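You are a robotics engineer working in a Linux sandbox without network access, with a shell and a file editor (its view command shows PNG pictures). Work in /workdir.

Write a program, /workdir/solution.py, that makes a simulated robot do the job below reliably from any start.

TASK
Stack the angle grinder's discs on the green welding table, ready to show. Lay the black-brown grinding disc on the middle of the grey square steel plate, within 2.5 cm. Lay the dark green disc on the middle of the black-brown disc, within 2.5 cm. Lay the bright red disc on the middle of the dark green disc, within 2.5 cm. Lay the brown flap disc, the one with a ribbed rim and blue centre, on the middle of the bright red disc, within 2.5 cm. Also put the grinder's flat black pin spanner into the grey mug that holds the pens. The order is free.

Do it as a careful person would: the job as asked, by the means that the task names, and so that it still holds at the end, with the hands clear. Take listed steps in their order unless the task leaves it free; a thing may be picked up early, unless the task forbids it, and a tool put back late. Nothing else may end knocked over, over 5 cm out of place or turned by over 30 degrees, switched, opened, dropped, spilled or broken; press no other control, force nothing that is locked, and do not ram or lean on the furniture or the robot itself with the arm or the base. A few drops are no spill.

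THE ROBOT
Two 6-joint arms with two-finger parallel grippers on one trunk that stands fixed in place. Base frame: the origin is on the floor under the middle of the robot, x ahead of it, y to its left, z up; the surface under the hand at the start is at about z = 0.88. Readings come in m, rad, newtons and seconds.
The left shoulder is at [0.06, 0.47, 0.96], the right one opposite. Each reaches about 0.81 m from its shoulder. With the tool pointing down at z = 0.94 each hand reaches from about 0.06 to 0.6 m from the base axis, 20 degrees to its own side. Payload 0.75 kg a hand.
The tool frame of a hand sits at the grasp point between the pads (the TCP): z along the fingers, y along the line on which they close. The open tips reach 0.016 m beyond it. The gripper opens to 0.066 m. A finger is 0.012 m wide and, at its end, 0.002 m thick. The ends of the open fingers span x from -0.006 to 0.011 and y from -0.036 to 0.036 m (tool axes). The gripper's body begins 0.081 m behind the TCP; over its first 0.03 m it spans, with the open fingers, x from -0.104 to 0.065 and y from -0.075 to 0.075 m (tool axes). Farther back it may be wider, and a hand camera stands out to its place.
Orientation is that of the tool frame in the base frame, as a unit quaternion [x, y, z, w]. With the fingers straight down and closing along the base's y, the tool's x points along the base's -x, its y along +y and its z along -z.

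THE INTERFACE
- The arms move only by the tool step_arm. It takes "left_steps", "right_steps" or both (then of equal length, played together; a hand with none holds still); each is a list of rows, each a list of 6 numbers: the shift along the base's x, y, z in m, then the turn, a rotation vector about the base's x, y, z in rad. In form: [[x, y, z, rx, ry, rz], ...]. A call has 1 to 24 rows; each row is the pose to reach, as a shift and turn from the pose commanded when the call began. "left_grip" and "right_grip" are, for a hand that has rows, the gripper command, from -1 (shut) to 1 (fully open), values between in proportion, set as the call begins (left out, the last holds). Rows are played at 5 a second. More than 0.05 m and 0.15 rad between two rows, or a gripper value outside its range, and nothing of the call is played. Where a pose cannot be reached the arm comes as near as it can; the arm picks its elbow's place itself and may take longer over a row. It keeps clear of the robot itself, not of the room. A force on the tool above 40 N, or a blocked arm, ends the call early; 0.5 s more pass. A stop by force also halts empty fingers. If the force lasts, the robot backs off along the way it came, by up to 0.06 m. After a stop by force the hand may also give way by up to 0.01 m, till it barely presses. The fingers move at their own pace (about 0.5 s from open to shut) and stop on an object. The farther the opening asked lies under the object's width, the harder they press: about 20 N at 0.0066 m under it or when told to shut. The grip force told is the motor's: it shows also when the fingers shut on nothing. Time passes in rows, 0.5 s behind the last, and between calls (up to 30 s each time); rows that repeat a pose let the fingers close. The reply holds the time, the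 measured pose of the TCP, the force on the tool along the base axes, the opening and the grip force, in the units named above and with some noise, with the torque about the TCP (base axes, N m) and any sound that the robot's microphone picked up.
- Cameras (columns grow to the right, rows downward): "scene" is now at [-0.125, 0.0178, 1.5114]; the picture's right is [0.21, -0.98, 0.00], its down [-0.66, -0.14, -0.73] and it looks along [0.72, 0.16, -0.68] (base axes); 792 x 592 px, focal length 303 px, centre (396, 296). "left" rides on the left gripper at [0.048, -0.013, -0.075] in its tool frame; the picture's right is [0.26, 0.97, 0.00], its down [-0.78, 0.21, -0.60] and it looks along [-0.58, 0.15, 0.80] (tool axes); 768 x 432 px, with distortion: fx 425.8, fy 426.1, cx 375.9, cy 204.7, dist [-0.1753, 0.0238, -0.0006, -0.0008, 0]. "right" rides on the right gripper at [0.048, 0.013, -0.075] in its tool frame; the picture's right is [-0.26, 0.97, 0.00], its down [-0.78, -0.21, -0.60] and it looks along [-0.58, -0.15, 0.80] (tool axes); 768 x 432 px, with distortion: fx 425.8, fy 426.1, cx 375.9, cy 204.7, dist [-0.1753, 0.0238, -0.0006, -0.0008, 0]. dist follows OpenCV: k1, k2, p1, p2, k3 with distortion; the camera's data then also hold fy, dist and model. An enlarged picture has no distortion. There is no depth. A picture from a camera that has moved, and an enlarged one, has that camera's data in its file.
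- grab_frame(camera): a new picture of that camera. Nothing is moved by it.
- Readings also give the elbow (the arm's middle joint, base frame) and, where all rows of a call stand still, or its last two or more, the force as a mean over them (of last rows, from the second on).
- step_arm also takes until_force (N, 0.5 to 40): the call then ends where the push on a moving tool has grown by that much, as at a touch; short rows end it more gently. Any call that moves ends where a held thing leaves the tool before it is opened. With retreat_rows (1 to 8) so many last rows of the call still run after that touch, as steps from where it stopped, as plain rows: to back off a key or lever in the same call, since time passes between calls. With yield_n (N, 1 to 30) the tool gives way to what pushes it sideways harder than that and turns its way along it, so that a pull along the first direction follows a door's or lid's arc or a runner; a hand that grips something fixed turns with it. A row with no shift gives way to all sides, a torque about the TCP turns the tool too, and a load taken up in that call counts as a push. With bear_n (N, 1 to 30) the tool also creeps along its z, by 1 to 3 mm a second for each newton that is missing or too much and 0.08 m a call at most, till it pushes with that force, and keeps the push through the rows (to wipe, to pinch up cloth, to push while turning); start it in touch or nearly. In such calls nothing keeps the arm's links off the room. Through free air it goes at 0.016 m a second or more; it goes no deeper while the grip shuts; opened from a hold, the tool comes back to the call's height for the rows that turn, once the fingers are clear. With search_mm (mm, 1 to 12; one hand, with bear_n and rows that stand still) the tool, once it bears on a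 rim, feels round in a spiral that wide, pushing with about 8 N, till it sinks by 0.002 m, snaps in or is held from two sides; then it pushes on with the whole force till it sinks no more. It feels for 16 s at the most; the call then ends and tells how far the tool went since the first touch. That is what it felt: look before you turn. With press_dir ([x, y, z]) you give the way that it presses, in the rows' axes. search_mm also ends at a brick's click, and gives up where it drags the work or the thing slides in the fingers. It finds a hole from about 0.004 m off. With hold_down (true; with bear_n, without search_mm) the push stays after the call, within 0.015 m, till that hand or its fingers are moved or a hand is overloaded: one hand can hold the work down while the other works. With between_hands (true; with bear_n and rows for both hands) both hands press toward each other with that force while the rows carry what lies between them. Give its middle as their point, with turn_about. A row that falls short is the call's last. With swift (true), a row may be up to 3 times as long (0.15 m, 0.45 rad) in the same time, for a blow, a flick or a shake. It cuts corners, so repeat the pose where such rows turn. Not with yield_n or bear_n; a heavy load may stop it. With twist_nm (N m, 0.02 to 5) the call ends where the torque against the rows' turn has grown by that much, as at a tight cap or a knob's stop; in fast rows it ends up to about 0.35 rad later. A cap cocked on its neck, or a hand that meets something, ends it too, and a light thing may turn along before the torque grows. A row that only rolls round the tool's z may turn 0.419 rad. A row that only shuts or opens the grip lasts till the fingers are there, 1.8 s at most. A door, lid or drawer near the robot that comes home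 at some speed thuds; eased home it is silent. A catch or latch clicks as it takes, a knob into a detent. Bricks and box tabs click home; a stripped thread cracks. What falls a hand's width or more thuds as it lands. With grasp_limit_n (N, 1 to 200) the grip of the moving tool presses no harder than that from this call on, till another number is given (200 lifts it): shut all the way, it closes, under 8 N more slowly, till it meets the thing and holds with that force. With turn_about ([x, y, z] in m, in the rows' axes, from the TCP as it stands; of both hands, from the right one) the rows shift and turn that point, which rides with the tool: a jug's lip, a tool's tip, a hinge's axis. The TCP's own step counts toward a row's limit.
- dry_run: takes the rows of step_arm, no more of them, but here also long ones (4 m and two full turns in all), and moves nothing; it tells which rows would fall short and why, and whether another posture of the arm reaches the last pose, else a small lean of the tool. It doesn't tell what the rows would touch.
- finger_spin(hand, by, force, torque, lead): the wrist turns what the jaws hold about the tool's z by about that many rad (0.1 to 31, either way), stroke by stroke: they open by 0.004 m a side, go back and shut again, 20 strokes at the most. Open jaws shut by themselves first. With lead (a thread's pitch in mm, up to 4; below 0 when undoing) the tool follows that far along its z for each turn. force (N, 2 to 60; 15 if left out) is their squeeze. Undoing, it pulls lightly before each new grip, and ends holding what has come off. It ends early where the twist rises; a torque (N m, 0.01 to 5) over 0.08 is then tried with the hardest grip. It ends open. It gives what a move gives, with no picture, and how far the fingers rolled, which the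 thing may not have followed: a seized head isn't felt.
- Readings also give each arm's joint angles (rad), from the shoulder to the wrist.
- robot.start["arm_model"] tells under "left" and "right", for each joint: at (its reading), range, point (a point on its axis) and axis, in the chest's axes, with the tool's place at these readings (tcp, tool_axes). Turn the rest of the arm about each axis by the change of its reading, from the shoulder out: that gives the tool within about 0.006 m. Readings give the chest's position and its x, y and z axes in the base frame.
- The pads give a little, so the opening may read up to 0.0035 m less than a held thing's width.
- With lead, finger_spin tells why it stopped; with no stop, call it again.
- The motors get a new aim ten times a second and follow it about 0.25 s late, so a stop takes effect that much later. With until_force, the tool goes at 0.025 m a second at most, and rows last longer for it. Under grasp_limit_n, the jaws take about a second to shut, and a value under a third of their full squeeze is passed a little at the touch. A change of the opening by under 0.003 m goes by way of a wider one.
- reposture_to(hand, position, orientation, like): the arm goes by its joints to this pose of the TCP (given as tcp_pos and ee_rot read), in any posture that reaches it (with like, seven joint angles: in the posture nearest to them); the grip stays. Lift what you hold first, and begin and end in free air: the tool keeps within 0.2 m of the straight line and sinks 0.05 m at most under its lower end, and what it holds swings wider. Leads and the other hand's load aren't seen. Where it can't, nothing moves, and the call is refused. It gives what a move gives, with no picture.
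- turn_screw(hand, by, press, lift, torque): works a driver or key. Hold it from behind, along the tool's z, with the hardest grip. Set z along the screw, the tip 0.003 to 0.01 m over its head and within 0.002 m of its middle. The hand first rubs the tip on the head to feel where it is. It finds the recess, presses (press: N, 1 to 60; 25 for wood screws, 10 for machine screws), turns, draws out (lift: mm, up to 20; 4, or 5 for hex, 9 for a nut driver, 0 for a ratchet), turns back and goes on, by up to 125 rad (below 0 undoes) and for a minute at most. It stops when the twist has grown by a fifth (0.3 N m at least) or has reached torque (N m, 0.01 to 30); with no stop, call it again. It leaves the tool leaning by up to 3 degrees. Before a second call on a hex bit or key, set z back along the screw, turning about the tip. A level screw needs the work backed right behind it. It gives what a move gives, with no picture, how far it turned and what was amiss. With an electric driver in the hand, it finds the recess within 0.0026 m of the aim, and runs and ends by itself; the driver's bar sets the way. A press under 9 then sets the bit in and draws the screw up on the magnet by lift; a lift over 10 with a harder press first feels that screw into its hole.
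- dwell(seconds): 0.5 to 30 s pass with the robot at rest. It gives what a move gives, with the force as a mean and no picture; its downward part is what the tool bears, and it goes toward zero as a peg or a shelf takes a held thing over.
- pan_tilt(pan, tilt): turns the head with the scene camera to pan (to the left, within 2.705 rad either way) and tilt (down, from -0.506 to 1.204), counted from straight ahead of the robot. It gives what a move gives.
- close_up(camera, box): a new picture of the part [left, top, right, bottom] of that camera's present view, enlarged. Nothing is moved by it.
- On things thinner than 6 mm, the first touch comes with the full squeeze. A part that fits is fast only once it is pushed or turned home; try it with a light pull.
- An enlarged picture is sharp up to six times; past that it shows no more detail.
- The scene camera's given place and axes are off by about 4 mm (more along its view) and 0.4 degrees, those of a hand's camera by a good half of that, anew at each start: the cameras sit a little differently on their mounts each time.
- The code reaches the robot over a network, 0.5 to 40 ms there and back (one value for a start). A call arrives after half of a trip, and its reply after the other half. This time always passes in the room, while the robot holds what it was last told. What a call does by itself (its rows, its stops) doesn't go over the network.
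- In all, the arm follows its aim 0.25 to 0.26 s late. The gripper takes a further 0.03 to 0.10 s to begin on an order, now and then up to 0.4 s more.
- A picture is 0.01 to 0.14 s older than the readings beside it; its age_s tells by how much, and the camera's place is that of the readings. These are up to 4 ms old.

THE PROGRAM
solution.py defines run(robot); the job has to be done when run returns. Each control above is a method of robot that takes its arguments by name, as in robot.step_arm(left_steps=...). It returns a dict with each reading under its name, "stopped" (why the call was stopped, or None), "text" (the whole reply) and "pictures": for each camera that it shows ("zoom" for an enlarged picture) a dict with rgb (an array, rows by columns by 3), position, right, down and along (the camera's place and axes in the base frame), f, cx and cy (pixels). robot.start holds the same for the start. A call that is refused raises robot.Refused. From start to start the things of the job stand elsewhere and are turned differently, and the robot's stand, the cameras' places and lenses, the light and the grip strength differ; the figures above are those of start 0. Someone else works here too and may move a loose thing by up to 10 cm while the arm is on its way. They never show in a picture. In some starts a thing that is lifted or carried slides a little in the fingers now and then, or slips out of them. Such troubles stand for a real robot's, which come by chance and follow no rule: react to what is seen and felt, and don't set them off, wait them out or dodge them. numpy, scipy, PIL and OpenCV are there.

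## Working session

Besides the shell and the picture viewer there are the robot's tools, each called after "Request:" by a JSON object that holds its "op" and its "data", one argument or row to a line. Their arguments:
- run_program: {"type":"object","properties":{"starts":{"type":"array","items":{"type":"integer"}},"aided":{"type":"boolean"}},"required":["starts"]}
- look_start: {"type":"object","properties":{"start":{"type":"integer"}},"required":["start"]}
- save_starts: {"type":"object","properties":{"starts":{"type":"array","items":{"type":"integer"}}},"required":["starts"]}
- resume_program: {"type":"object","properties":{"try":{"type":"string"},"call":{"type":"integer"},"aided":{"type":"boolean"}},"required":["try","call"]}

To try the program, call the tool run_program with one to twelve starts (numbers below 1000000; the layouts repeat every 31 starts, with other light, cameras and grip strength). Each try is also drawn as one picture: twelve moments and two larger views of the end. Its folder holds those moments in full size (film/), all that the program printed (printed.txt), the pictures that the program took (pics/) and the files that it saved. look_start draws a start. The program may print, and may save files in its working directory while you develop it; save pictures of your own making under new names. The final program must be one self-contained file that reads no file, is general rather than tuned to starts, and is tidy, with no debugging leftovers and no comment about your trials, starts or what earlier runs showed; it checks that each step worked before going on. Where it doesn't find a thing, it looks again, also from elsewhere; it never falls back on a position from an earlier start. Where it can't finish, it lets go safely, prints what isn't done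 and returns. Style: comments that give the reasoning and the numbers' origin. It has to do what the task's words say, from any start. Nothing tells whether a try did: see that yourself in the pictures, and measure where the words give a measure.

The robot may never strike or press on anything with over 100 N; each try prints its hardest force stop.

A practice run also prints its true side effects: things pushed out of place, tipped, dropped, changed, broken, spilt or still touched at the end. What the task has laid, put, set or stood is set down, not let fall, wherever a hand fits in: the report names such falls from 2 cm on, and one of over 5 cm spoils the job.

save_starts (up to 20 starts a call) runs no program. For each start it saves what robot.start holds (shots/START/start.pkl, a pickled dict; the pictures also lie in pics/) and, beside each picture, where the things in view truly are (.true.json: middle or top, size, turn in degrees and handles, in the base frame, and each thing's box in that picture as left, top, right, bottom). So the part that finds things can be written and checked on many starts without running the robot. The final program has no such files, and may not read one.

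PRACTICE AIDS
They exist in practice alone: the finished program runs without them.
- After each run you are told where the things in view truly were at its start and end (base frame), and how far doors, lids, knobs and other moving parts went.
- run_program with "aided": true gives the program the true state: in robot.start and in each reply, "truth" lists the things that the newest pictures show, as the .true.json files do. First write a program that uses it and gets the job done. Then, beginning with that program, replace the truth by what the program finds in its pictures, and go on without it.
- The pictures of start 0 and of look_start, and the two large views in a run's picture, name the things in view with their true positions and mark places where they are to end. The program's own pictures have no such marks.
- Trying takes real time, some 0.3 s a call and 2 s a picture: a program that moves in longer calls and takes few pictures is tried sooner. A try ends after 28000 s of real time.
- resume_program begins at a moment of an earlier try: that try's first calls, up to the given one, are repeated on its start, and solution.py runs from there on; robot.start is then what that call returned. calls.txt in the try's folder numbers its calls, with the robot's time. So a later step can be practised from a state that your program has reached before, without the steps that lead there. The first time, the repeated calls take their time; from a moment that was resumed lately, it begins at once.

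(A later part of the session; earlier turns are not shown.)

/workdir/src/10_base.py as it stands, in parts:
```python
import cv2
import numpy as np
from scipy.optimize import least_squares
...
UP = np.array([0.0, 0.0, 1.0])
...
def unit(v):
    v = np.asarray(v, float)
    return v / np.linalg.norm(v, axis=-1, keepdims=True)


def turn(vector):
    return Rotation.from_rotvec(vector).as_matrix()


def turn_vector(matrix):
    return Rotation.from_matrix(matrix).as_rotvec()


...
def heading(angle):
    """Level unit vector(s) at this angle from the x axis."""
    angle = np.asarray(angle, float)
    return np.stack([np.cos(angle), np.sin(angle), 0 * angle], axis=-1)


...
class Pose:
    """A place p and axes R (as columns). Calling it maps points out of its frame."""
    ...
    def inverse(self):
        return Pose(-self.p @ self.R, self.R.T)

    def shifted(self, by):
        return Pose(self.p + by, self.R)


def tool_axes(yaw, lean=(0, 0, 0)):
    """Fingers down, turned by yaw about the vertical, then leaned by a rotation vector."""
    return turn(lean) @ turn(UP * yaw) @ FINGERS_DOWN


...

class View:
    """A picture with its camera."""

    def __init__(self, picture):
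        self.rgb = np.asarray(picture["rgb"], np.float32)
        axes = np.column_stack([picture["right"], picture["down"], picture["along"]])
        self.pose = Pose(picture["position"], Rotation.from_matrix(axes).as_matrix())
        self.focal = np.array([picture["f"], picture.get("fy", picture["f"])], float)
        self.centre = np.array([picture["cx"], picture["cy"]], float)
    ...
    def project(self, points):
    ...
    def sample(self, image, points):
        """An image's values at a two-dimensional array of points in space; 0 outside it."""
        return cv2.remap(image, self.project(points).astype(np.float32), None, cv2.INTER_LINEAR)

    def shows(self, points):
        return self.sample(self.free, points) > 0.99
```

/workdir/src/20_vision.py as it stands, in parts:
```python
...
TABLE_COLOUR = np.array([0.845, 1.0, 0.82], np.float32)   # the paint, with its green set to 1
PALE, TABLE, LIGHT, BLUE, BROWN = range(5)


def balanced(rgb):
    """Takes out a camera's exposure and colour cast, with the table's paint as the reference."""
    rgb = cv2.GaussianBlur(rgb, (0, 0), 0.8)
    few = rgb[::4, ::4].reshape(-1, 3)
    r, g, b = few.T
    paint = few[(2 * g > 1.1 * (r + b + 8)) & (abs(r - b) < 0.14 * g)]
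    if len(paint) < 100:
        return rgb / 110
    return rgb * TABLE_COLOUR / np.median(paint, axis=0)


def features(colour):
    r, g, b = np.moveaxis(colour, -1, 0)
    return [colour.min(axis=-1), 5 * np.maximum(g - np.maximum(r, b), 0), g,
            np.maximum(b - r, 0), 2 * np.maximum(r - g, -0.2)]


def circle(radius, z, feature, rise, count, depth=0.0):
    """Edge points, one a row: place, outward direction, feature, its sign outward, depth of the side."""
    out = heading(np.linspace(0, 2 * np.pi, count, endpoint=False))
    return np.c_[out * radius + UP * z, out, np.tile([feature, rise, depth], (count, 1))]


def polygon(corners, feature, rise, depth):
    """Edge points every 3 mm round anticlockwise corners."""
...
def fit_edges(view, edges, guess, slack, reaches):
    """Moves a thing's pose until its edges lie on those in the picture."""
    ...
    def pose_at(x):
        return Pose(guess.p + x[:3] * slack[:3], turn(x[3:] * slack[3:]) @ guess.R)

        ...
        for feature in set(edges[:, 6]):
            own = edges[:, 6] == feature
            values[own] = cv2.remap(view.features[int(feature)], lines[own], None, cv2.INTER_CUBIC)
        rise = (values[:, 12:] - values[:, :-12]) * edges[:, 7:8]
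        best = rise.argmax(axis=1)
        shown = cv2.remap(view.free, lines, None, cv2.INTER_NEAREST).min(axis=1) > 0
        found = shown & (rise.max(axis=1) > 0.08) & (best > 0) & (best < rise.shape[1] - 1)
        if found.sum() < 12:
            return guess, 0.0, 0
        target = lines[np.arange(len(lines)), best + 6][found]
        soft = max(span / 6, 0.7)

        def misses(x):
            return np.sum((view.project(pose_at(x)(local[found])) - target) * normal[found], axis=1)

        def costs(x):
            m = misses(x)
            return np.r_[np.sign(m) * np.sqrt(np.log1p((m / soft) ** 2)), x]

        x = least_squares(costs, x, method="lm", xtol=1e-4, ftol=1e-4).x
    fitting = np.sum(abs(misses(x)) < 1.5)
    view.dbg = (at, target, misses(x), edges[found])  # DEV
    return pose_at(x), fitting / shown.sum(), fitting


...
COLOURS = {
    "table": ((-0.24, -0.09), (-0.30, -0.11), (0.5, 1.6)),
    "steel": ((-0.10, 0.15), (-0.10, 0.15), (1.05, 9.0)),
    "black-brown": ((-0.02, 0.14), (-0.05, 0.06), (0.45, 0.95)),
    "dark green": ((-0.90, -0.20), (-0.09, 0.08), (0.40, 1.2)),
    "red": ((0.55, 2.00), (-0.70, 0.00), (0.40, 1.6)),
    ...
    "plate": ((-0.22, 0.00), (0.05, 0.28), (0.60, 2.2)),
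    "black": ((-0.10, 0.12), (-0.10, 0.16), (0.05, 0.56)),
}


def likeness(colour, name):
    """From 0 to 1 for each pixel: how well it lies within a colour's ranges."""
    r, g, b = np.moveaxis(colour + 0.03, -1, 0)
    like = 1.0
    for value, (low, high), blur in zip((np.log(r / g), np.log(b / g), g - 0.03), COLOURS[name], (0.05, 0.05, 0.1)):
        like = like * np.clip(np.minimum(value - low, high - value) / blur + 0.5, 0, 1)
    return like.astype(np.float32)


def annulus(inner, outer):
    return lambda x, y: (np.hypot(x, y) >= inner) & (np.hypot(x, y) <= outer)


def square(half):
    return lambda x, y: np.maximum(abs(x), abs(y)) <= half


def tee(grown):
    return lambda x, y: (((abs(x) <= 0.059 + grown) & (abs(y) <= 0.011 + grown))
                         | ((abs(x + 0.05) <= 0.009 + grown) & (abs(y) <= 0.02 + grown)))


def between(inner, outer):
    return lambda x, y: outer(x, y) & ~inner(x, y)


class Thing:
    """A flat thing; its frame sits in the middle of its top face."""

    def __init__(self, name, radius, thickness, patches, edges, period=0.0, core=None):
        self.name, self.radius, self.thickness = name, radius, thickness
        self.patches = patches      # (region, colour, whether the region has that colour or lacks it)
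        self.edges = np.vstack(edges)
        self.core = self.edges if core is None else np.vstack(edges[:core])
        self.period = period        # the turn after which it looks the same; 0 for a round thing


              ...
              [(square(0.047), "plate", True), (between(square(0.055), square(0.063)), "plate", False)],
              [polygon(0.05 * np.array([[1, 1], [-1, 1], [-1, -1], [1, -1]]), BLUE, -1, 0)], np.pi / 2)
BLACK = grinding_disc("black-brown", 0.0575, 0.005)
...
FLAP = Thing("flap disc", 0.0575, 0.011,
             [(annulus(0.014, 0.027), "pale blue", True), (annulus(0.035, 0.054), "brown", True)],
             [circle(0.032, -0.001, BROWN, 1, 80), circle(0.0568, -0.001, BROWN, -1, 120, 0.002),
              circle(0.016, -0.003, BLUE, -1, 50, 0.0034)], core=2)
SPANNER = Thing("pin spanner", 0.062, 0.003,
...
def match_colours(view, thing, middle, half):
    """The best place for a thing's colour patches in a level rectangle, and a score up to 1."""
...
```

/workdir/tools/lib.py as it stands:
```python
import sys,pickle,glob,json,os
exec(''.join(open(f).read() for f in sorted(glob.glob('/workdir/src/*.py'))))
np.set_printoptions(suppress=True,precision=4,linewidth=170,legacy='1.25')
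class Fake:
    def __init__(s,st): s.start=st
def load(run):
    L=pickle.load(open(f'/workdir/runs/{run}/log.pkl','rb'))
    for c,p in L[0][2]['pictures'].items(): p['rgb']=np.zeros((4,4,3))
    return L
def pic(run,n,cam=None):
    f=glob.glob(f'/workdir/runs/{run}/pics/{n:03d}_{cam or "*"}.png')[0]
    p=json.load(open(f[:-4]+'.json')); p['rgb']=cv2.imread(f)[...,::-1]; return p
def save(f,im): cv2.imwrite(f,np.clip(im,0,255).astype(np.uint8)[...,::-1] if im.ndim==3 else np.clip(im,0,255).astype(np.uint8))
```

View /tmp/m.png

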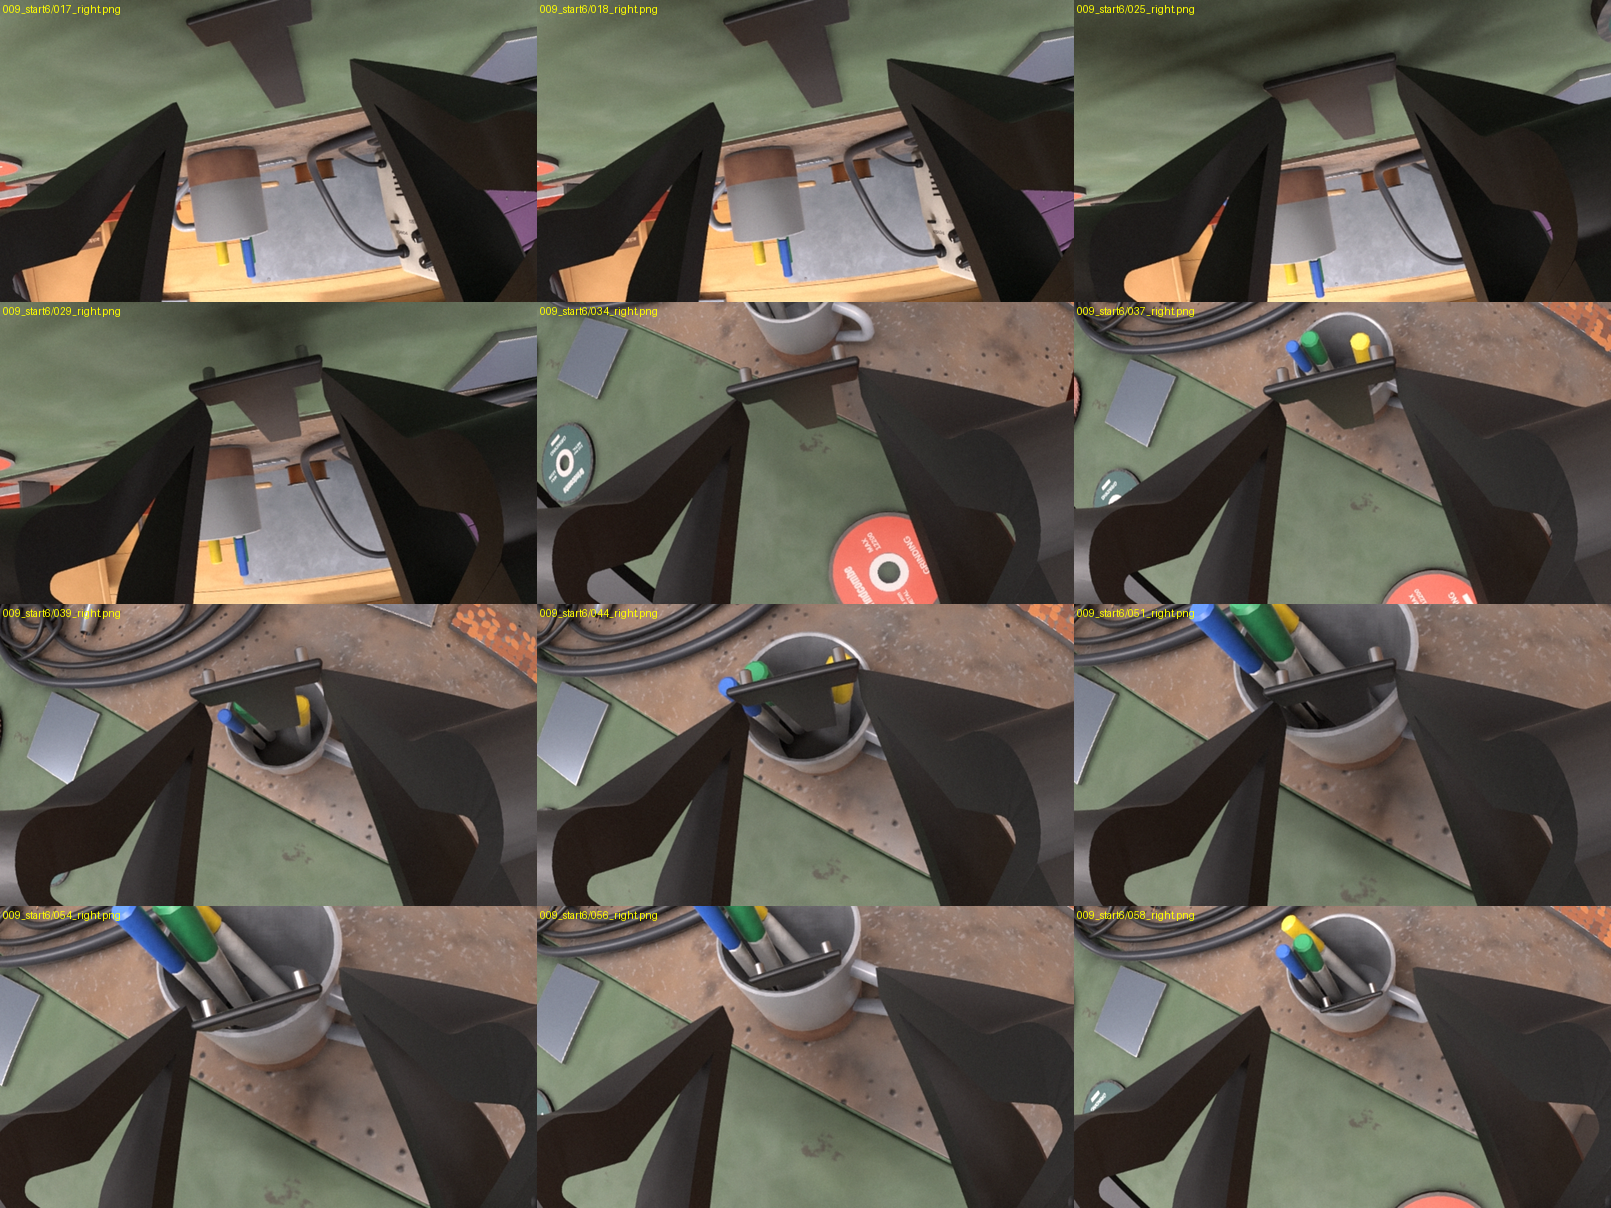

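View /tmp/m2.png

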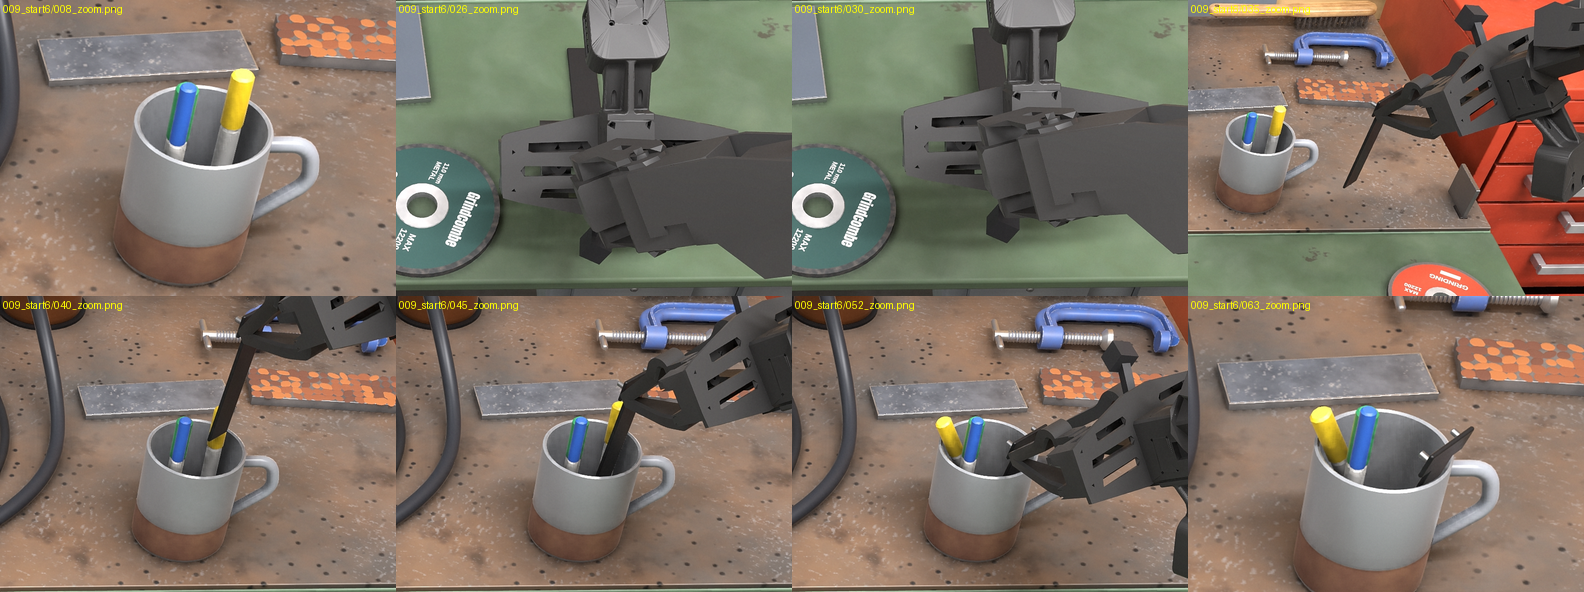

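```bash
cd /workdir && ls runs/008_start4/pics | grep png | tr '\n' ' '; cat > tools/flapfit.py <<'E'
exec(open('/workdir/tools/lib.py').read())
V=[]
for run,ns,c in (('006_start0',(15,17,22,7),[.311,.108]),('007_start4',(11,17,20,6),[.333,.13]),('008_start4',(11,17,26,32),[.333,.13])):
    for n in ns:
        p=pic(run,n); v=View(p); v.colour=balanced(v.rgb); v.features=features(v.colour)
        if 'dist' in p and np.any(p['dist']):
            dark=(cv2.GaussianBlur(v.rgb,(0,0),2).max(2)<58).astype(np.uint8)
            dark=cv2.dilate(cv2.morphologyEx(dark,cv2.MORPH_OPEN,np.ones((21,21))),np.ones((25,25)))
            v.free=1-dark.astype(np.float32)
        s,pose=match_colours(v,FLAP,np.r_[c,.891],(.05,.05))
        V.append([v,pose,run+str(n)])
def model(x): return [circle(x[0],x[1],PALE,-1,80,x[2]),circle(x[3],x[4],BROWN,-1,120,x[5]),circle(x[6],x[7],BLUE,-1,50,x[8])]
x=np.array([.0315,-.006,-.005,.0568,-.001,.003,.016,-.003,.003])
slack=[.02,.02,.01,.1,.1,1e-3]
for it in range(6):
    E=np.vstack(model(x)); data=[]
    for w in V:
        v=w[0]; w[1],sh,c=fit_edges(v,E,w[1],slack,[.007,.004,.002] if it==0 else [.002,.002])
        at,tg,m,ed=v.dbg; data.append((tg,ed))
        if it in(0,5): print(w[2],round(sh,2),c,w[1].p,np.degrees(w[1].R[:2,2]).round(1),np.median(abs(m)).round(2))
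    def res(y):
        xx=y[:9]; out=[(xx[3]-.0568)*1e5,(xx[4]+.001)*1e5]; out=[np.array(out)]
        for k,((v,pose,_),(tg,ed)) in enumerate(zip(V,data)):
            d=y[9+6*k:15+6*k]; P=Pose(pose.p+d[:3],turn(d[3:]*10)@pose.R)
            idx=np.array([{PALE:0,BROWN:3,BLUE:6}[int(f)] for f in ed[:,6]]); o=ed[:,3:6]
            face=np.sum((pose.inverse()(v.pose.p)-ed[:,:3])*o,1)>0
            loc=o*xx[idx][:,None]+UP*(xx[idx+1]-xx[idx+2]*face)[:,None]
            a=v.project(P(loc)); t=unit(v.project(P(loc+1e-4*np.cross(UP,o)))-a)
            out.append(np.sum((a-tg)*(t[:,::-1]*[1,-1]),1))
        return np.concatenate(out)
    y=least_squares(res,np.r_[x,np.zeros(6*len(V))],loss='cauchy',f_scale=1.5,x_scale=1e-3,max_nfev=15).x; x=y[:9]; print(x*1e3)
ims=[]
for v,pose,n in V:
    im=cv2.resize(v.rgb,None,fx=2,fy=2); at,tg,m,ed=v.dbg
    for p in at: cv2.circle(im,tuple((p*2+.5).round().astype(int)),1,(255,255,0),-1)
    c=(at.mean(0)*2).astype(int); im=np.pad(im,((300,300),(400,400),(0,0)))[c[1]+100:c[1]+500,c[0]+100:c[0]+700]; ims.append(im)
save('/tmp/m.png',np.vstack([np.hstack([ims[i] for i in r]) for r in((1,4,5),(6,8,11))]))
E
python3 tools/flapfit.py
```

```text
000_left.png 000_right.png 000_scene.png 004_scene.png 005_zoom.png 006_zoom.png 009_left.png 011_left.png 015_right.png 017_right.png 026_zoom.png 032_zoom.png 033_left.png 034_right.png 037_zoom.png 039_zoom.png 040_left.png 041_right.png 044_zoom.png 050_zoom.png 053_zoom.png 006_start015 0.61 128 [0.3079 0.1081 0.8902] [1.  1.4] 1.16
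006_start017 0.69 144 [0.3075 0.108  0.8912] [1.7 0.8] 1.14
006_start022 0.45 79 [0.3077 0.1086 0.8903] [3.  0.9] 1.69
006_start07 0.98 244 [0.3151 0.1012 0.8906] [0.1 0.1] 0.27
007_start411 0.46 99 [0.331  0.1264 0.8936] [1.9 0.5] 1.54
007_start417 0.59 132 [0.3327 0.1247 0.8895] [-2.1  1.4] 1.06
007_start420 0.48 89 [0.3321 0.1245 0.8931] [2.5 1.2] 1.52
007_start46 0.99 248 [0.3303 0.1267 0.8928] [-0.3  0.2] 0.27
008_start411 0.58 132 [0.3301 0.1286 0.8906] [ 1.7 -0.1] 1.21
008_start417 0.63 138 [0.3357 0.1234 0.8921] [-2.1  1.9] 0.88
008_start426 0.82 204 [0.331  0.1269 0.8912] [-0.2  1.1] 0.75
008_start432 0.55 138 [0.3307 0.128  0.8932] [0.4 1.1] 1.33
[31.0212 -8.7173 -5.4451 56.7998 -2.0846  2.136  15.8006 -4.6304  1.2741]
[31.0476 -7.7358 -5.4618 56.7996 -1.0004  1.9874 15.8416 -3.6626  1.0351]
[31.0722 -7.8177 -5.704  56.7999 -1.      1.6678 15.8304 -3.6539  1.0539]
[31.0367 -7.7432 -5.5567 56.7998 -1.      1.5869 15.8335 -3.6489  1.0324]
[31.0604 -7.8371 -5.5111 56.7998 -1.      1.8712 15.8441 -3.7313  1.0726]
006_start015 0.86 179 [0.3078 0.108  0.8911] [0.4 0.6] 0.35
006_start017 0.92 193 [0.3074 0.108  0.892 ] [0.6 1. ] 0.44
006_start022 0.76 134 [0.307  0.1087 0.8913] [1.7 0.4] 0.43
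006_start07 0.98 246 [0.3134 0.1009 0.8928] [-0.3 -0.2] 0.24
007_start411 0.69 148 [0.3311 0.1274 0.8951] [0.7 0.2] 0.52
007_start417 0.73 165 [0.3326 0.1238 0.8912] [-0.7  1.6] 0.67
007_start420 0.66 122 [0.332  0.1252 0.8946] [1.1 0.8] 0.61
007_start46 1.0 250 [0.329  0.1264 0.8944] [-0.6  0. ] 0.25
008_start411 0.72 164 [0.33   0.1295 0.8923] [1. 0.] 0.53
008_start417 0.77 171 [0.3356 0.123  0.8935] [-0.8  1.5] 0.39
008_start426 0.98 245 [0.3291 0.1264 0.894 ] [-0.3  0.3] 0.33
008_start432 0.74 184 [0.3308 0.1281 0.8939] [0.1 0.4] 0.52
[31.0612 -7.7999 -5.6333 56.7999 -1.      1.7429 15.8367 -3.676   1.0445]
```

View /tmp/m.png

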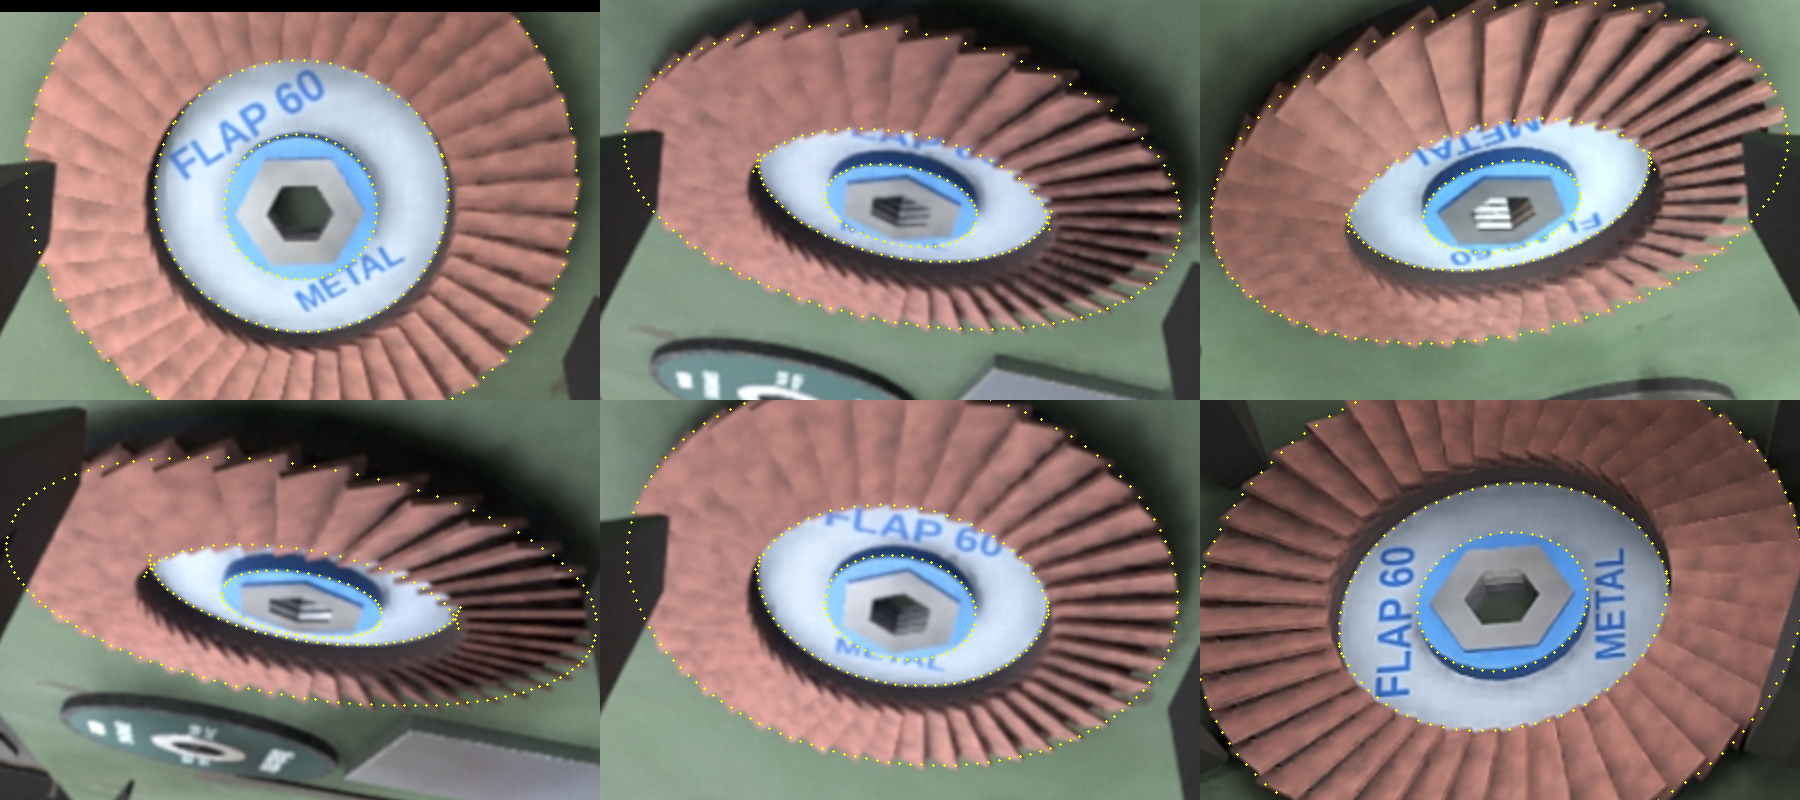

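```bash
cd /workdir && python3 - <<'E'
s=open('src/20_vision.py').read()
s=s.replace('''[circle(0.032, -0.001, BROWN, 1, 80), circle(0.0568, -0.001, BROWN, -1, 120, 0.002),
              circle(0.016, -0.003, BLUE, -1, 50, 0.0034)]''','''[circle(0.0312, -0.0078, PALE, -1, 80, -0.0056), circle(0.0571, -0.001, BROWN, -1, 120, 0.0017),
              circle(0.016, -0.0037, BLUE, -1, 50, 0.001)]''').replace('polygon(0.05 * np','polygon(0.0492 * np')
open('src/20_vision.py','w').write(s)
E
cat > /tmp/c.py <<'E'
exec(open('/workdir/tools/lib.py').read())
ims=[]
for run,n,c in (('006_start0',6,[.567,-.232]),('008_start4',5,[.565,-.228]),('009_start6',5,[.56,-.218]),('009_start6',37,[.56,-.225]),('009_start6',39,[.56,-.225]),('009_start6',58,[.56,-.225])):
    v=View(pic(run,n)); col=balanced(v.rgb)
    x=np.arange(-.08,.08,.0004); P=np.stack(np.meshgrid(-x,-x,[0.],indexing='ij'),-1)[:,:,0]+np.r_[c,.977]
    im=v.sample(col,P); r,g,b=np.moveaxis(im+.03,-1,0)
    ims.append(np.vstack([im*110]+[np.repeat((128+np.log(k/g)*500)[...,None],3,2) for k in (r,b)]))
save('/tmp/m.png',cv2.resize(np.hstack(ims),None,fx=.75,fy=.75))
E
python3 /tmp/c.py
```

```text
(no output)
```

View /tmp/m.png

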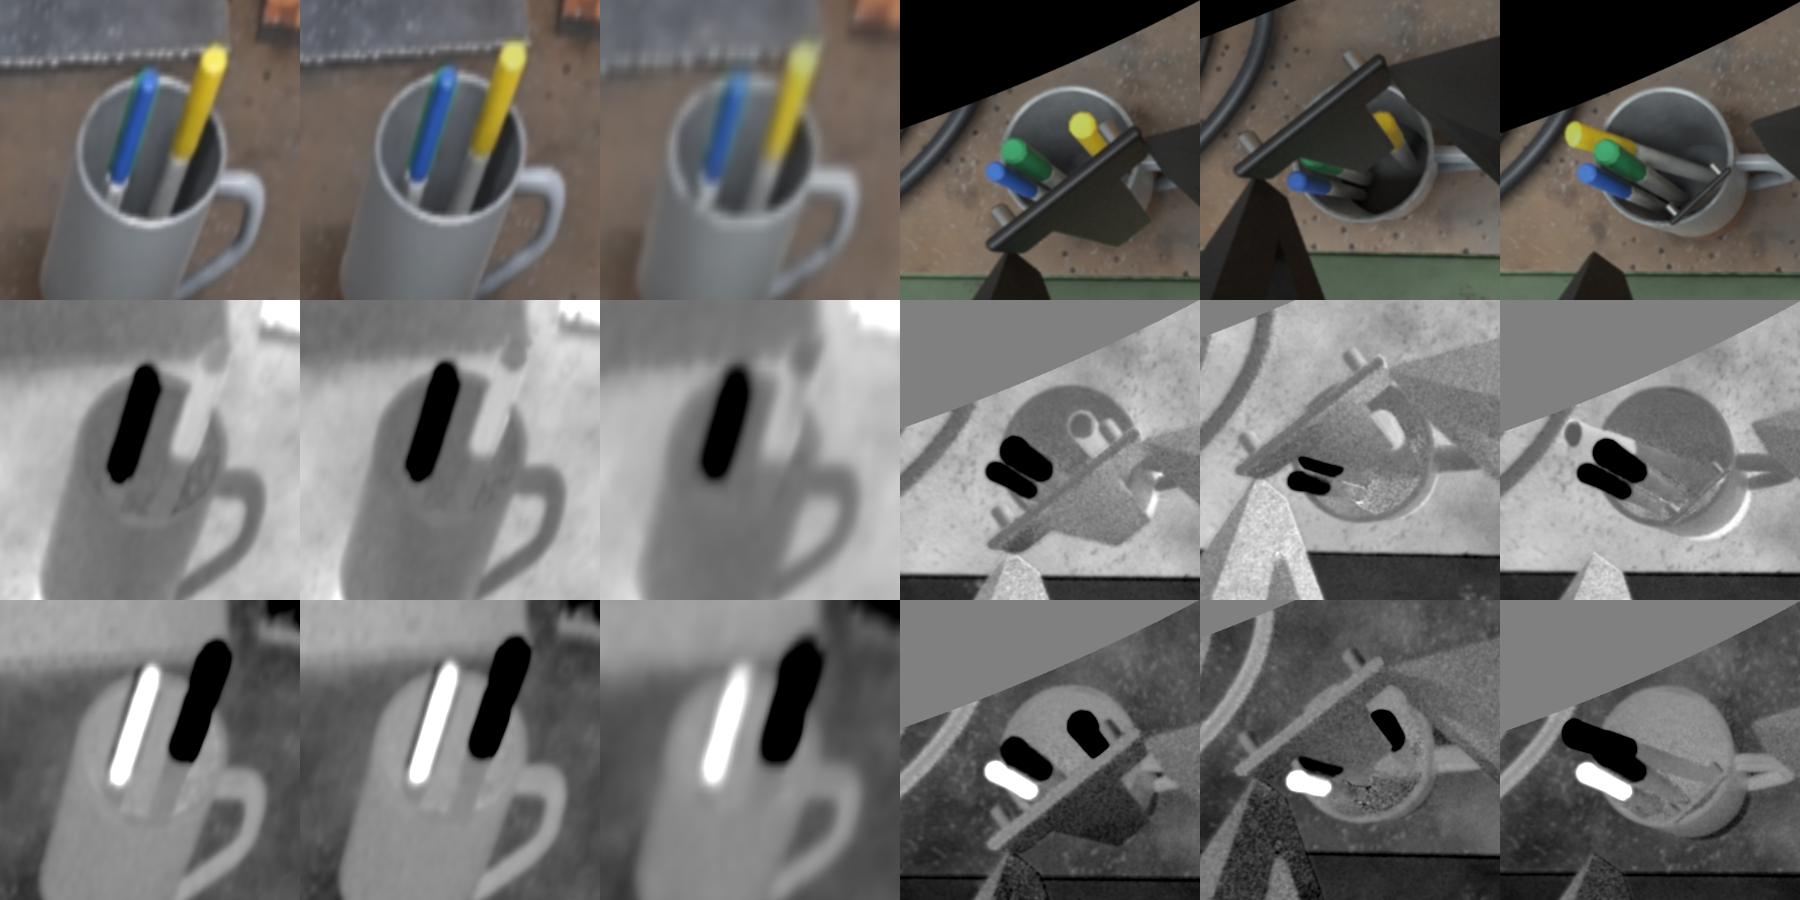

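```bash
cd /workdir && python3 - <<'E'
import pickle
L=pickle.load(open('runs/005_start0/log.pkl','rb'))
for n,k,r in L:
    if r.get('stopped'): print(r['stopped']); print(r['text'][:700]); print([x for x in r])
E
python3 - <<'E'
s=open('/workdir/src/10_base.py').read()
s=s.replace('''class View:''','''def blend(a, b, share):
    """The tool pose part of the way from a to b."""
    return Pose(a.p + share * (b.p - a.p), turn(share * turn_vector(b.R @ a.R.T)) @ a.R)


def leaning(point, place, yaw, lean):
    """The tool pose that has one of its points at a place, the fingers leaning toward yaw."""
    R = tool_axes(yaw, heading(yaw - np.pi / 2) * lean)
    return Pose(place - R @ point, R)


class View:''')
s+='''
    def hide(self, corners):
        """Marks the part of the picture behind a convex body as not showing the room."""
        outline = np.vstack([np.linspace(a, b, 12) for a in corners for b in corners])
        hull = cv2.convexHull(self.project(outline).astype(np.int32))
        cv2.fillConvexPoly(self.free, hull, 0)
        cv2.polylines(self.free, [hull], True, 0, 7)

    def at_height(self, pose, z):
        """A pose slid along the line of sight to a height."""
        ray = pose.p - self.pose.p
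        return pose.shifted(ray * (z - pose.p[2]) / ray[2])
'''
open('/workdir/src/10_base.py','w').write(s)

s=open('/workdir/src/20_vision.py').read()
s=s.replace("PALE, TABLE, LIGHT, BLUE, BROWN = range(5)","PALE, TABLE, LIGHT, BLUE, BROWN, GREY = range(6)")
a=s.index('def balanced'); b=s.index('def circle')
s=s[:a]+'''def develop(picture):
    """A view with exposure and colour cast taken out (by the table's paint), and its edge features."""
    view = View(picture)
    rgb = cv2.GaussianBlur(view.rgb, (0, 0), 0.8)
    few = rgb[::4, ::4].reshape(-1, 3)
    r, g, b = few.T
    paint = few[(2 * g > 1.1 * (r + b + 8)) & (abs(r - b) < 0.14 * g)]
    view.colour = rgb * TABLE_COLOUR / np.median(paint, axis=0) if len(paint) > 100 else rgb / 110
    r, g, b = np.moveaxis(view.colour, -1, 0)
    view.features = [view.colour.min(axis=-1), 5 * np.maximum(g - np.maximum(r, b), 0), g.copy(),
                     np.maximum(b - r, 0), 2 * np.maximum(r - g, -0.2),
                     np.clip(3 * np.log((2 * b + 0.1) / (r + g + 0.1)), -0.5, 0.25)]
    return view


'''+s[b:]
a=s.index('    "black": ((');
s=s[:a]+'''    "black": ((-0.10, 0.12), (-0.10, 0.16), (0.05, 0.56)),
    "grey": ((-0.10, 0.05), (-0.03, 0.13), (0.20, 3.0)),
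    "yellow cap": ((-0.10, 0.35), (-4.00, -0.55), (0.50, 9.0)),
    "blue cap": ((-3.00, -0.35), (0.25, 1.50), (0.30, 9.0)),
    "green cap": ((-3.00, -0.45), (-1.00, -0.15), (0.30, 9.0)),
}
PEN_CAPS = ("yellow cap", "blue cap", "green cap")


def likeness(colour, name):
    """From 0 to 1 for each pixel: how well it lies within the ranges of a colour, or of one of several."""
    if isinstance(name, tuple):
        return np.max([likeness(colour, each) for each in name], axis=0)
    r, g, b = np.moveaxis(colour + 0.03, -1, 0)
    like = 1.0
    for value, (low, high), blur in zip((np.log(r / g), np.log(b / g), g - 0.03), COLOURS[name], (0.05, 0.05, 0.1)):
        like = like * np.clip(np.minimum(value - low, high - value) / blur + 0.5, 0, 1)
    return like.astype(np.float32)


def annulus(inner, outer):
    return lambda x, y: (np.hypot(x, y) >= inner) & (np.hypot(x, y) <= outer)


def square(half):
    return lambda x, y: np.maximum(abs(x), abs(y)) <= half


def tee(grown):
    return lambda x, y: (((abs(x) <= 0.059 + grown) & (abs(y) <= 0.011 + grown))
                         | ((abs(x + 0.05) <= 0.009 + grown) & (abs(y) <= 0.02 + grown)))


def between(inner, outer):
    return lambda x, y: outer(x, y) & ~inner(x, y)


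# A region of a thing, so far under its top, of which this share has a colour (negative: lacks it).
Patch = namedtuple("Patch", "region colour share depth", defaults=(1.0, 0.0))


@dataclass(eq=False)
class Thing:
    """What a thing looks like. Its frame sits in the middle of its top."""
    name: str
    radius: float
    height: float       # of its top over the table
    patches: list       # the first one has the main colour
    core: list          # edges that can be told from afar, fitted first
    edges: list         # further edges
    posts: list         # upright cylinders round it: x, y, z of the top, radius
    period: float = 0   # the turn after which it looks the same; 0 for a round thing


def grinding_disc(colour, radius, height):
    return Thing(colour + " disc", radius, height,
                 [Patch(annulus(0.021, 0.9 * radius), colour), Patch(annulus(0.0125, 0.0172), "steel")],
                 [circle(BORE, 0, PALE, 1, 40), circle(0.0187, 0, PALE, -1, 60)],
                 [circle(radius, 0, TABLE, 1, 100, height)], [[0, 0, 0, radius]])


# Sizes as measured on the things. Grinding discs have a 22 mm bore in a 37 mm steel ring.
BORE = 0.011
BLACK = grinding_disc("black-brown", 0.0575, 0.005)
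GREEN = grinding_disc("dark green", 0.055, 0.005)
RED = grinding_disc("red", 0.0575, 0.006)
# The flap disc's label lies in a well, so on the near side the flaps make its outline.
FLAP = Thing("flap disc", 0.0575, 0.011,
             [Patch(annulus(0.035, 0.054), "brown"), Patch(annulus(0.014, 0.027), "pale blue", 1, 0.005)],
             [circle(0.0312, -0.0078, PALE, -1, 80, -0.0056), circle(0.0571, -0.001, BROWN, -1, 120, 0.0017)],
             [circle(0.016, -0.0037, BLUE, -1, 50, 0.001)], [[0, 0, 0, 0.0575]])
# The plate is 100 mm square; its blue-grey face ends at a pale bevel.
CORNERS = np.array([[1, 1], [-1, 1], [-1, -1], [1, -1]])
PLATE = Thing("steel plate", 0.071, 0.006,
              [Patch(square(0.047), "plate"), Patch(between(square(0.055), square(0.063)), "plate", -1)],
              [polygon(0.0492 * CORNERS, BLUE, -1, 0)], [],
              [[0, 0, 0, 0.05]] + [[x, y, 0, 0.022] for x, y in 0.032 * CORNERS], np.pi / 2)
# The spanner's x runs from its head (18 by 40 mm) along its shaft (100 by 22 mm) to its foot.
SPANNER = Thing("pin spanner", 0.062, 0.003,
                [Patch(tee(-0.002), "black"), Patch(between(tee(0.004), tee(0.011)), "black", -1)],
                [polygon([[0.059, -0.011], [0.059, 0.011], [-0.041, 0.011], [-0.041, 0.02], [-0.059, 0.02],
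                          [-0.059, -0.02], [-0.041, -0.02], [-0.041, -0.011]], LIGHT, 1, 0.003)], [],
                [[x, 0, 0, 0.013] for x in np.linspace(-0.03, 0.048, 6)]
                + [[-0.05, y, 0, 0.011] for y in (-0.011, 0.011)], 2 * np.pi)
FOOT = np.array([0.059, 0.0, -0.0015])
# The mug is 92 mm tall, stands on a 5 mm sheet and is grey for its upper 57 mm. Its posts
# take in the pens and, on whichever side it is, the handle.
MUG_INSIDE, MUG_DEPTH, PENS_ABOVE = 0.0365, 0.087, 0.043
MUG = Thing("pen mug", 0.04, 0.097,
            [Patch(annulus(0.028, 0.039), "grey"), Patch(annulus(0.028, 0.039), "grey", 1, 0.045),
             Patch(annulus(0.043, 0.05), "grey", -0.8), Patch(annulus(0, 0.034), PEN_CAPS, 0.08, -0.015)],
            [circle(0.04, 0, GREY, -1, 80, 0.057)], [circle(MUG_INSIDE, 0, LIGHT, 1, 80)],
            [[0, 0, PENS_ABOVE + 0.01, 0.05], [0, 0, -0.01, 0.078]])
STACK = [PLATE, BLACK, GREEN, RED, FLAP]
CELL = 0.002


def grid(half_x, half_y):
    x, y = (np.arange(-round(h / CELL), round(h / CELL) + 1) * CELL for h in (half_x, half_y))
    return np.stack(np.meshgrid(x, y, [0.0], indexing="ij"), axis=-1)[:, :, 0]


def sums(image, region, thing, yaw):
    """For each cell, the sum of an image over a region laid there at this yaw; and its count of cells."""
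    local = grid(thing.radius + 0.02, thing.radius + 0.02) @ turn(UP * yaw)
    kernel = region(local[..., 0], local[..., 1]).astype(np.float32)
    return cv2.filter2D(image, -1, kernel, borderType=cv2.BORDER_CONSTANT), kernel.sum()


def best_pose(thing, points, scores_at):
    """The highest score over a grid of places and a thing's yaws, and the pose that has it."""
    best = (0.0, None)
    for yaw in np.arange(0, max(thing.period, 0.01), np.radians(6)):
        scores = scores_at(yaw)
        if scores.max() > best[0]:
            best = (scores.max(), Pose(points[np.unravel_index(scores.argmax(), scores.shape)], turn(UP * yaw)))
    return best


def match_colours(view, thing, middle, half):
    """A score up to 1 for a thing's colour patches within a level rectangle, and the best pose."""
    points = grid(half[0] + thing.radius, half[1] + thing.radius) + middle
    images = []
    for patch in thing.patches:
        shown = view.shows(points - UP * patch.depth).astype(np.float32)
        like = likeness(view.sample(view.colour, points - UP * patch.depth), patch.colour)
        images.append(np.dstack([shown * (like if patch.share > 0 else 1 - like), shown]))

    def scores_at(yaw):
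        scores = 1.0
        for patch, image in zip(thing.patches, images):
            total, cells = sums(image, patch.region, thing, yaw)
            like, shown = np.moveaxis(total / cells, -1, 0)
            # What the picture does not show counts a little less than half.
            scores = scores * np.minimum(like / abs(patch.share) + 0.4 * (1 - shown), 1) * (shown > 0.3)
        return scores

    return best_pose(thing, points, scores_at)


def locate(view, thing, middle, half=(0.04, 0.04), rise=0.01, tilt=0.05):
    """A thing's pose near a place (None if it is not there) and a mark up to 1 for how well it fits.

    Its height and tilt may be off by about rise and tilt.
    """
    score, pose = match_colours(view, thing, middle, half)
    view.q = (round(score, 2),)  # DEV
    if score < 0.3:
        return None, 0.0
    slack = [0.02, 0.02, rise, tilt, tilt, 0.2 if thing.period else 1e-3]
    pose = fit_edges(view, np.vstack(thing.core), pose, slack[:3] + [1e-3, 1e-3, slack[5]], [0.007, 0.004])[0]
    pose, share = fit_edges(view, np.vstack(thing.core + thing.edges), pose, slack, [0.004, 0.002, 0.001])
    view.q = (round(score, 2), round(share, 2))  # DEV
    return (pose, score * share) if share > 0.35 else (None, 0.0)


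def locate_under(view, thing, z, covers):
    """Where a covered thing lies, by what sticks out from under the discs on it; None if little does."""
    points = grid(0.14, 0.14) + np.r_[covers[0][1].p[:2], z]
    votes = (likeness(view.sample(view.colour, points), thing.patches[0].colour) - 0.5) * view.shows(points)
    rays = points - view.pose.p
    for cover, place in covers:
        for level in (place.p[2], place.p[2] - cover.height):
            crossing = points + rays * (level - z) / rays[..., 2:]
            votes *= np.linalg.norm((crossing - place.p)[..., :2], axis=-1) > cover.radius + 0.002
    region = square(0.049) if thing is PLATE else thing.patches[0].region
    score, pose = best_pose(thing, points, lambda yaw: sums(votes, region, thing, yaw)[0])
    view.q = (round(score, 1),)  # DEV
    return pose if 2 * score * CELL ** 2 > 6e-4 else None       # 6 square centimetres


def pen_caps(view, mug):
    """The points that the pens' caps take up over a mug seen from above."""
    points = grid(0.044, 0.044) + mug.p + UP * PENS_ABOVE / 2
    caps = (likeness(view.sample(view.colour, points), PEN_CAPS) > 0.5).astype(np.uint8)
    caps = caps & (cv2.blur(caps * 9, (3, 3)) > 4)
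    return (points[caps > 0] - mug.p) * [1, 1, 0]


def dark_round_rim(view, mug):
    """For every 10 degrees round a mug: how black it is where the head of a leaning spanner would be."""
    angle, z = np.meshgrid(np.radians(np.arange(0, 360, 2)), np.linspace(0.008, 0.026, 8))
    points = mug.p + 0.038 * heading(angle) + UP * z[..., None]
    black = likeness(view.sample(view.colour, points), "black").mean(axis=0)
    return np.mean([np.roll(black, step) for step in range(-8, 9)], axis=0)[::5]
'''
s=s.replace("return guess, 0.0, 0\n","return guess, 0.0\n").replace("return pose_at(x), fitting / shown.sum(), fitting","return pose_at(x), fitting / max(shown.sum(), 0.4 * len(edges))")
open('/workdir/src/20_vision.py','w').write(s)
s=open('/workdir/src/10_base.py').read()
s=s.replace("import cv2\n","from collections import Counter, namedtuple\nfrom dataclasses import dataclass\n\nimport cv2\n",1)
open('/workdir/src/10_base.py','w').write(s)
E
cat > /tmp/c.py <<'E'
exec(open('/workdir/tools/lib.py').read())
import time
ims=[]
def show(v):
    im=cv2.resize(v.rgb,None,fx=2,fy=2); at,tg,m,ed=v.dbg
    for p in at: cv2.circle(im,tuple((p*2+.5).round().astype(int)),1,(255,0,0),-1)
    c=(at.mean(0)*2).astype(int); h=int(np.ptp(at,axis=0).max()*1.3); im=np.pad(im,((h,h),(h,h),(0,0)))[c[1]:c[1]+2*h,c[0]:c[0]+2*h]; ims.append(cv2.resize(im,(400,400),interpolation=cv2.INTER_AREA))
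for run,n in (('006_start0',6),('006_start0',7),('008_start4',5),('008_start4',6),('009_start6',5),('009_start6',6),('009_start6',8),('009_start6',63),('009_start6',58)):
    v=develop(pic(run,n)); t=time.time()
    p,m=locate(v,MUG,[.45,.3 if (run,n) in(('006_start0',7),('008_start4',6),('009_start6',6)) else -.3,.977],(.27,.33),.01,.001); print(run,n,v.q,p and p.p,time.time()-t)
    if p: show(v); print(dark_round_rim(v,p).round(1)); 
    if p: at,tg,m,ed=v.dbg; print([ (f,np.median(m[ed[:,6]==f]).round(2)) for f in set(ed[:,6])])
print(len(pen_caps(v,p)))
save('/tmp/m.png',np.hstack(ims[1:]))
E
python3 /tmp/c.py
```

```text
stopped in row 1 (left hand): the force on the tool passed its limit at 40 N (the readings are from after the stop); the commanded pose is now the measured one
time_s: 26.5
left_tcp_pos: [0.3654, 0.358, 0.8982]
left_ee_rot: [0.091, 0.979, -0.033, 0.182]
left_contact_force: [-1.2, -0.9, -2.1]
left_mean force: [-3.78, 0.01, 19.72]
left_wrist_torque: [0.16, -0.53, 0.03]
left_width: 0.049
left_gripper_force: 19.9
left_joint angles: [0.374, -0.15, 0.0, 2.37, -0.068, 0.555, 0.237]
left_elbow: [0.0731, 0.4649, 1.2661]
right_tcp_pos: [0.2773, -0.5308, 1.1181]
right_ee_rot: [0.001, 1.0, 0.005, -0.001]
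right_contact_force: [-2.4, 1.3, -2.3]
right_mean force: [-1.5, 1.34, 0.51]
right_wrist_torque: [-0.13, -0.34, -0.04]
right_width: 0.0661
right_gripper_force: 0.0
right_joint angles: [-0.281, -0.419, 0.0, 1.789, 0.009, 1.775, -0.278]
right_elbow: [-0.0051, -0.
['stopped', 'text', 'time_s', 'left_tcp_pos', 'left_ee_rot', 'left_contact_force', 'left_mean force', 'left_wrist_torque', 'left_width', 'left_gripper_force', 'left_joint angles', 'left_elbow', 'right_tcp_pos', 'right_ee_rot', 'right_contact_force', 'right_mean force', 'right_wrist_torque', 'right_width', 'right_gripper_force', 'right_joint angles', 'right_elbow', "left joints allow a turn about the tool's z of", 'chest position', 'chest axes', 'head pan, tilt', 'stops so far', 'stopped in row 1 (left hand)', 'truth', 'pictures']
006_start0 6 (0.62, 0.88) [ 0.5675 -0.2331  0.9763] 0.15091228485107422
[0.  0.  0.  0.  0.  0.  0.  0.  0.  0.  0.  0.  0.  0.  0.  0.  0.  0.  0.1 0.4 0.6 0.7 0.4 0.1 0.  0.  0.  0.  0.  0.  0.  0.  0.  0.  0.  0. ]
[(2.0, 0.23), (5.0, -0.04)]
006_start0 7 (0.35, 0.27) None 0.11444282531738281
008_start4 5 (0.62, 0.88) [ 0.5631 -0.2273  0.9795] 0.11744904518127441
[0.  0.  0.  0.  0.  0.  0.  0.  0.  0.  0.  0.  0.  0.  0.  0.  0.1 0.1 0.1 0.4 0.6 0.6 0.4 0.1 0.  0.  0.  0.  0.  0.  0.  0.  0.  0.  0.  0. ]
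[(2.0, 0.24), (5.0, 0.01)]
008_start4 6 (0.37, 0.28) None 0.11204910278320312
009_start6 5 (0.54, 0.84) [ 0.5731 -0.219   0.967 ] 0.11802244186401367
[0.  0.  0.  0.  0.  0.  0.  0.  0.  0.  0.  0.  0.  0.  0.  0.  0.  0.  0.  0.2 0.5 0.5 0.4 0.1 0.  0.  0.  0.  0.  0.  0.  0.  0.  0.  0.  0. ]
[(2.0, 0.49), (5.0, -0.23)]
009_start6 6 (0.04,) None 0.09813117980957031
009_start6 8 (0.61, 0.86) [ 0.5602 -0.2159  0.9753] 0.12825369834899902
[0.  0.  0.  0.  0.  0.  0.  0.  0.  0.  0.  0.  0.  0.  0.  0.  0.  0.  0.1 0.3 0.3 0.3 0.1 0.  0.  0.  0.  0.  0.  0.  0.  0.  0.  0.  0.  0. ]
[(2.0, -0.22), (5.0, 0.28)]
009_start6 63 (0.47, 0.72) [ 0.5601 -0.216   0.9753] 0.1244356632232666
[0.  0.  0.  0.  0.  0.  0.  0.  0.  0.  0.  0.  0.  0.  0.  0.  0.  0.  0.  0.1 0.2 0.2 0.2 0.1 0.1 0.1 0.1 0.  0.  0.  0.  0.  0.  0.  0.  0. ]
[(2.0, -0.23), (5.0, 0.21)]
009_start6 58 (0.35, 0.61) [ 0.5594 -0.2296  0.9662] 0.14164948463439941
[0.  0.  0.  0.  0.  0.  0.  0.  0.  0.  0.  0.  0.  0.  0.  0.  0.  0.1 0.3 0.4 0.6 0.7 0.8 0.6 0.5 0.3 0.2 0.1 0.  0.  0.  0.  0.  0.  0.  0. ]
[(2.0, 0.01), (5.0, -0.07)]
188
```

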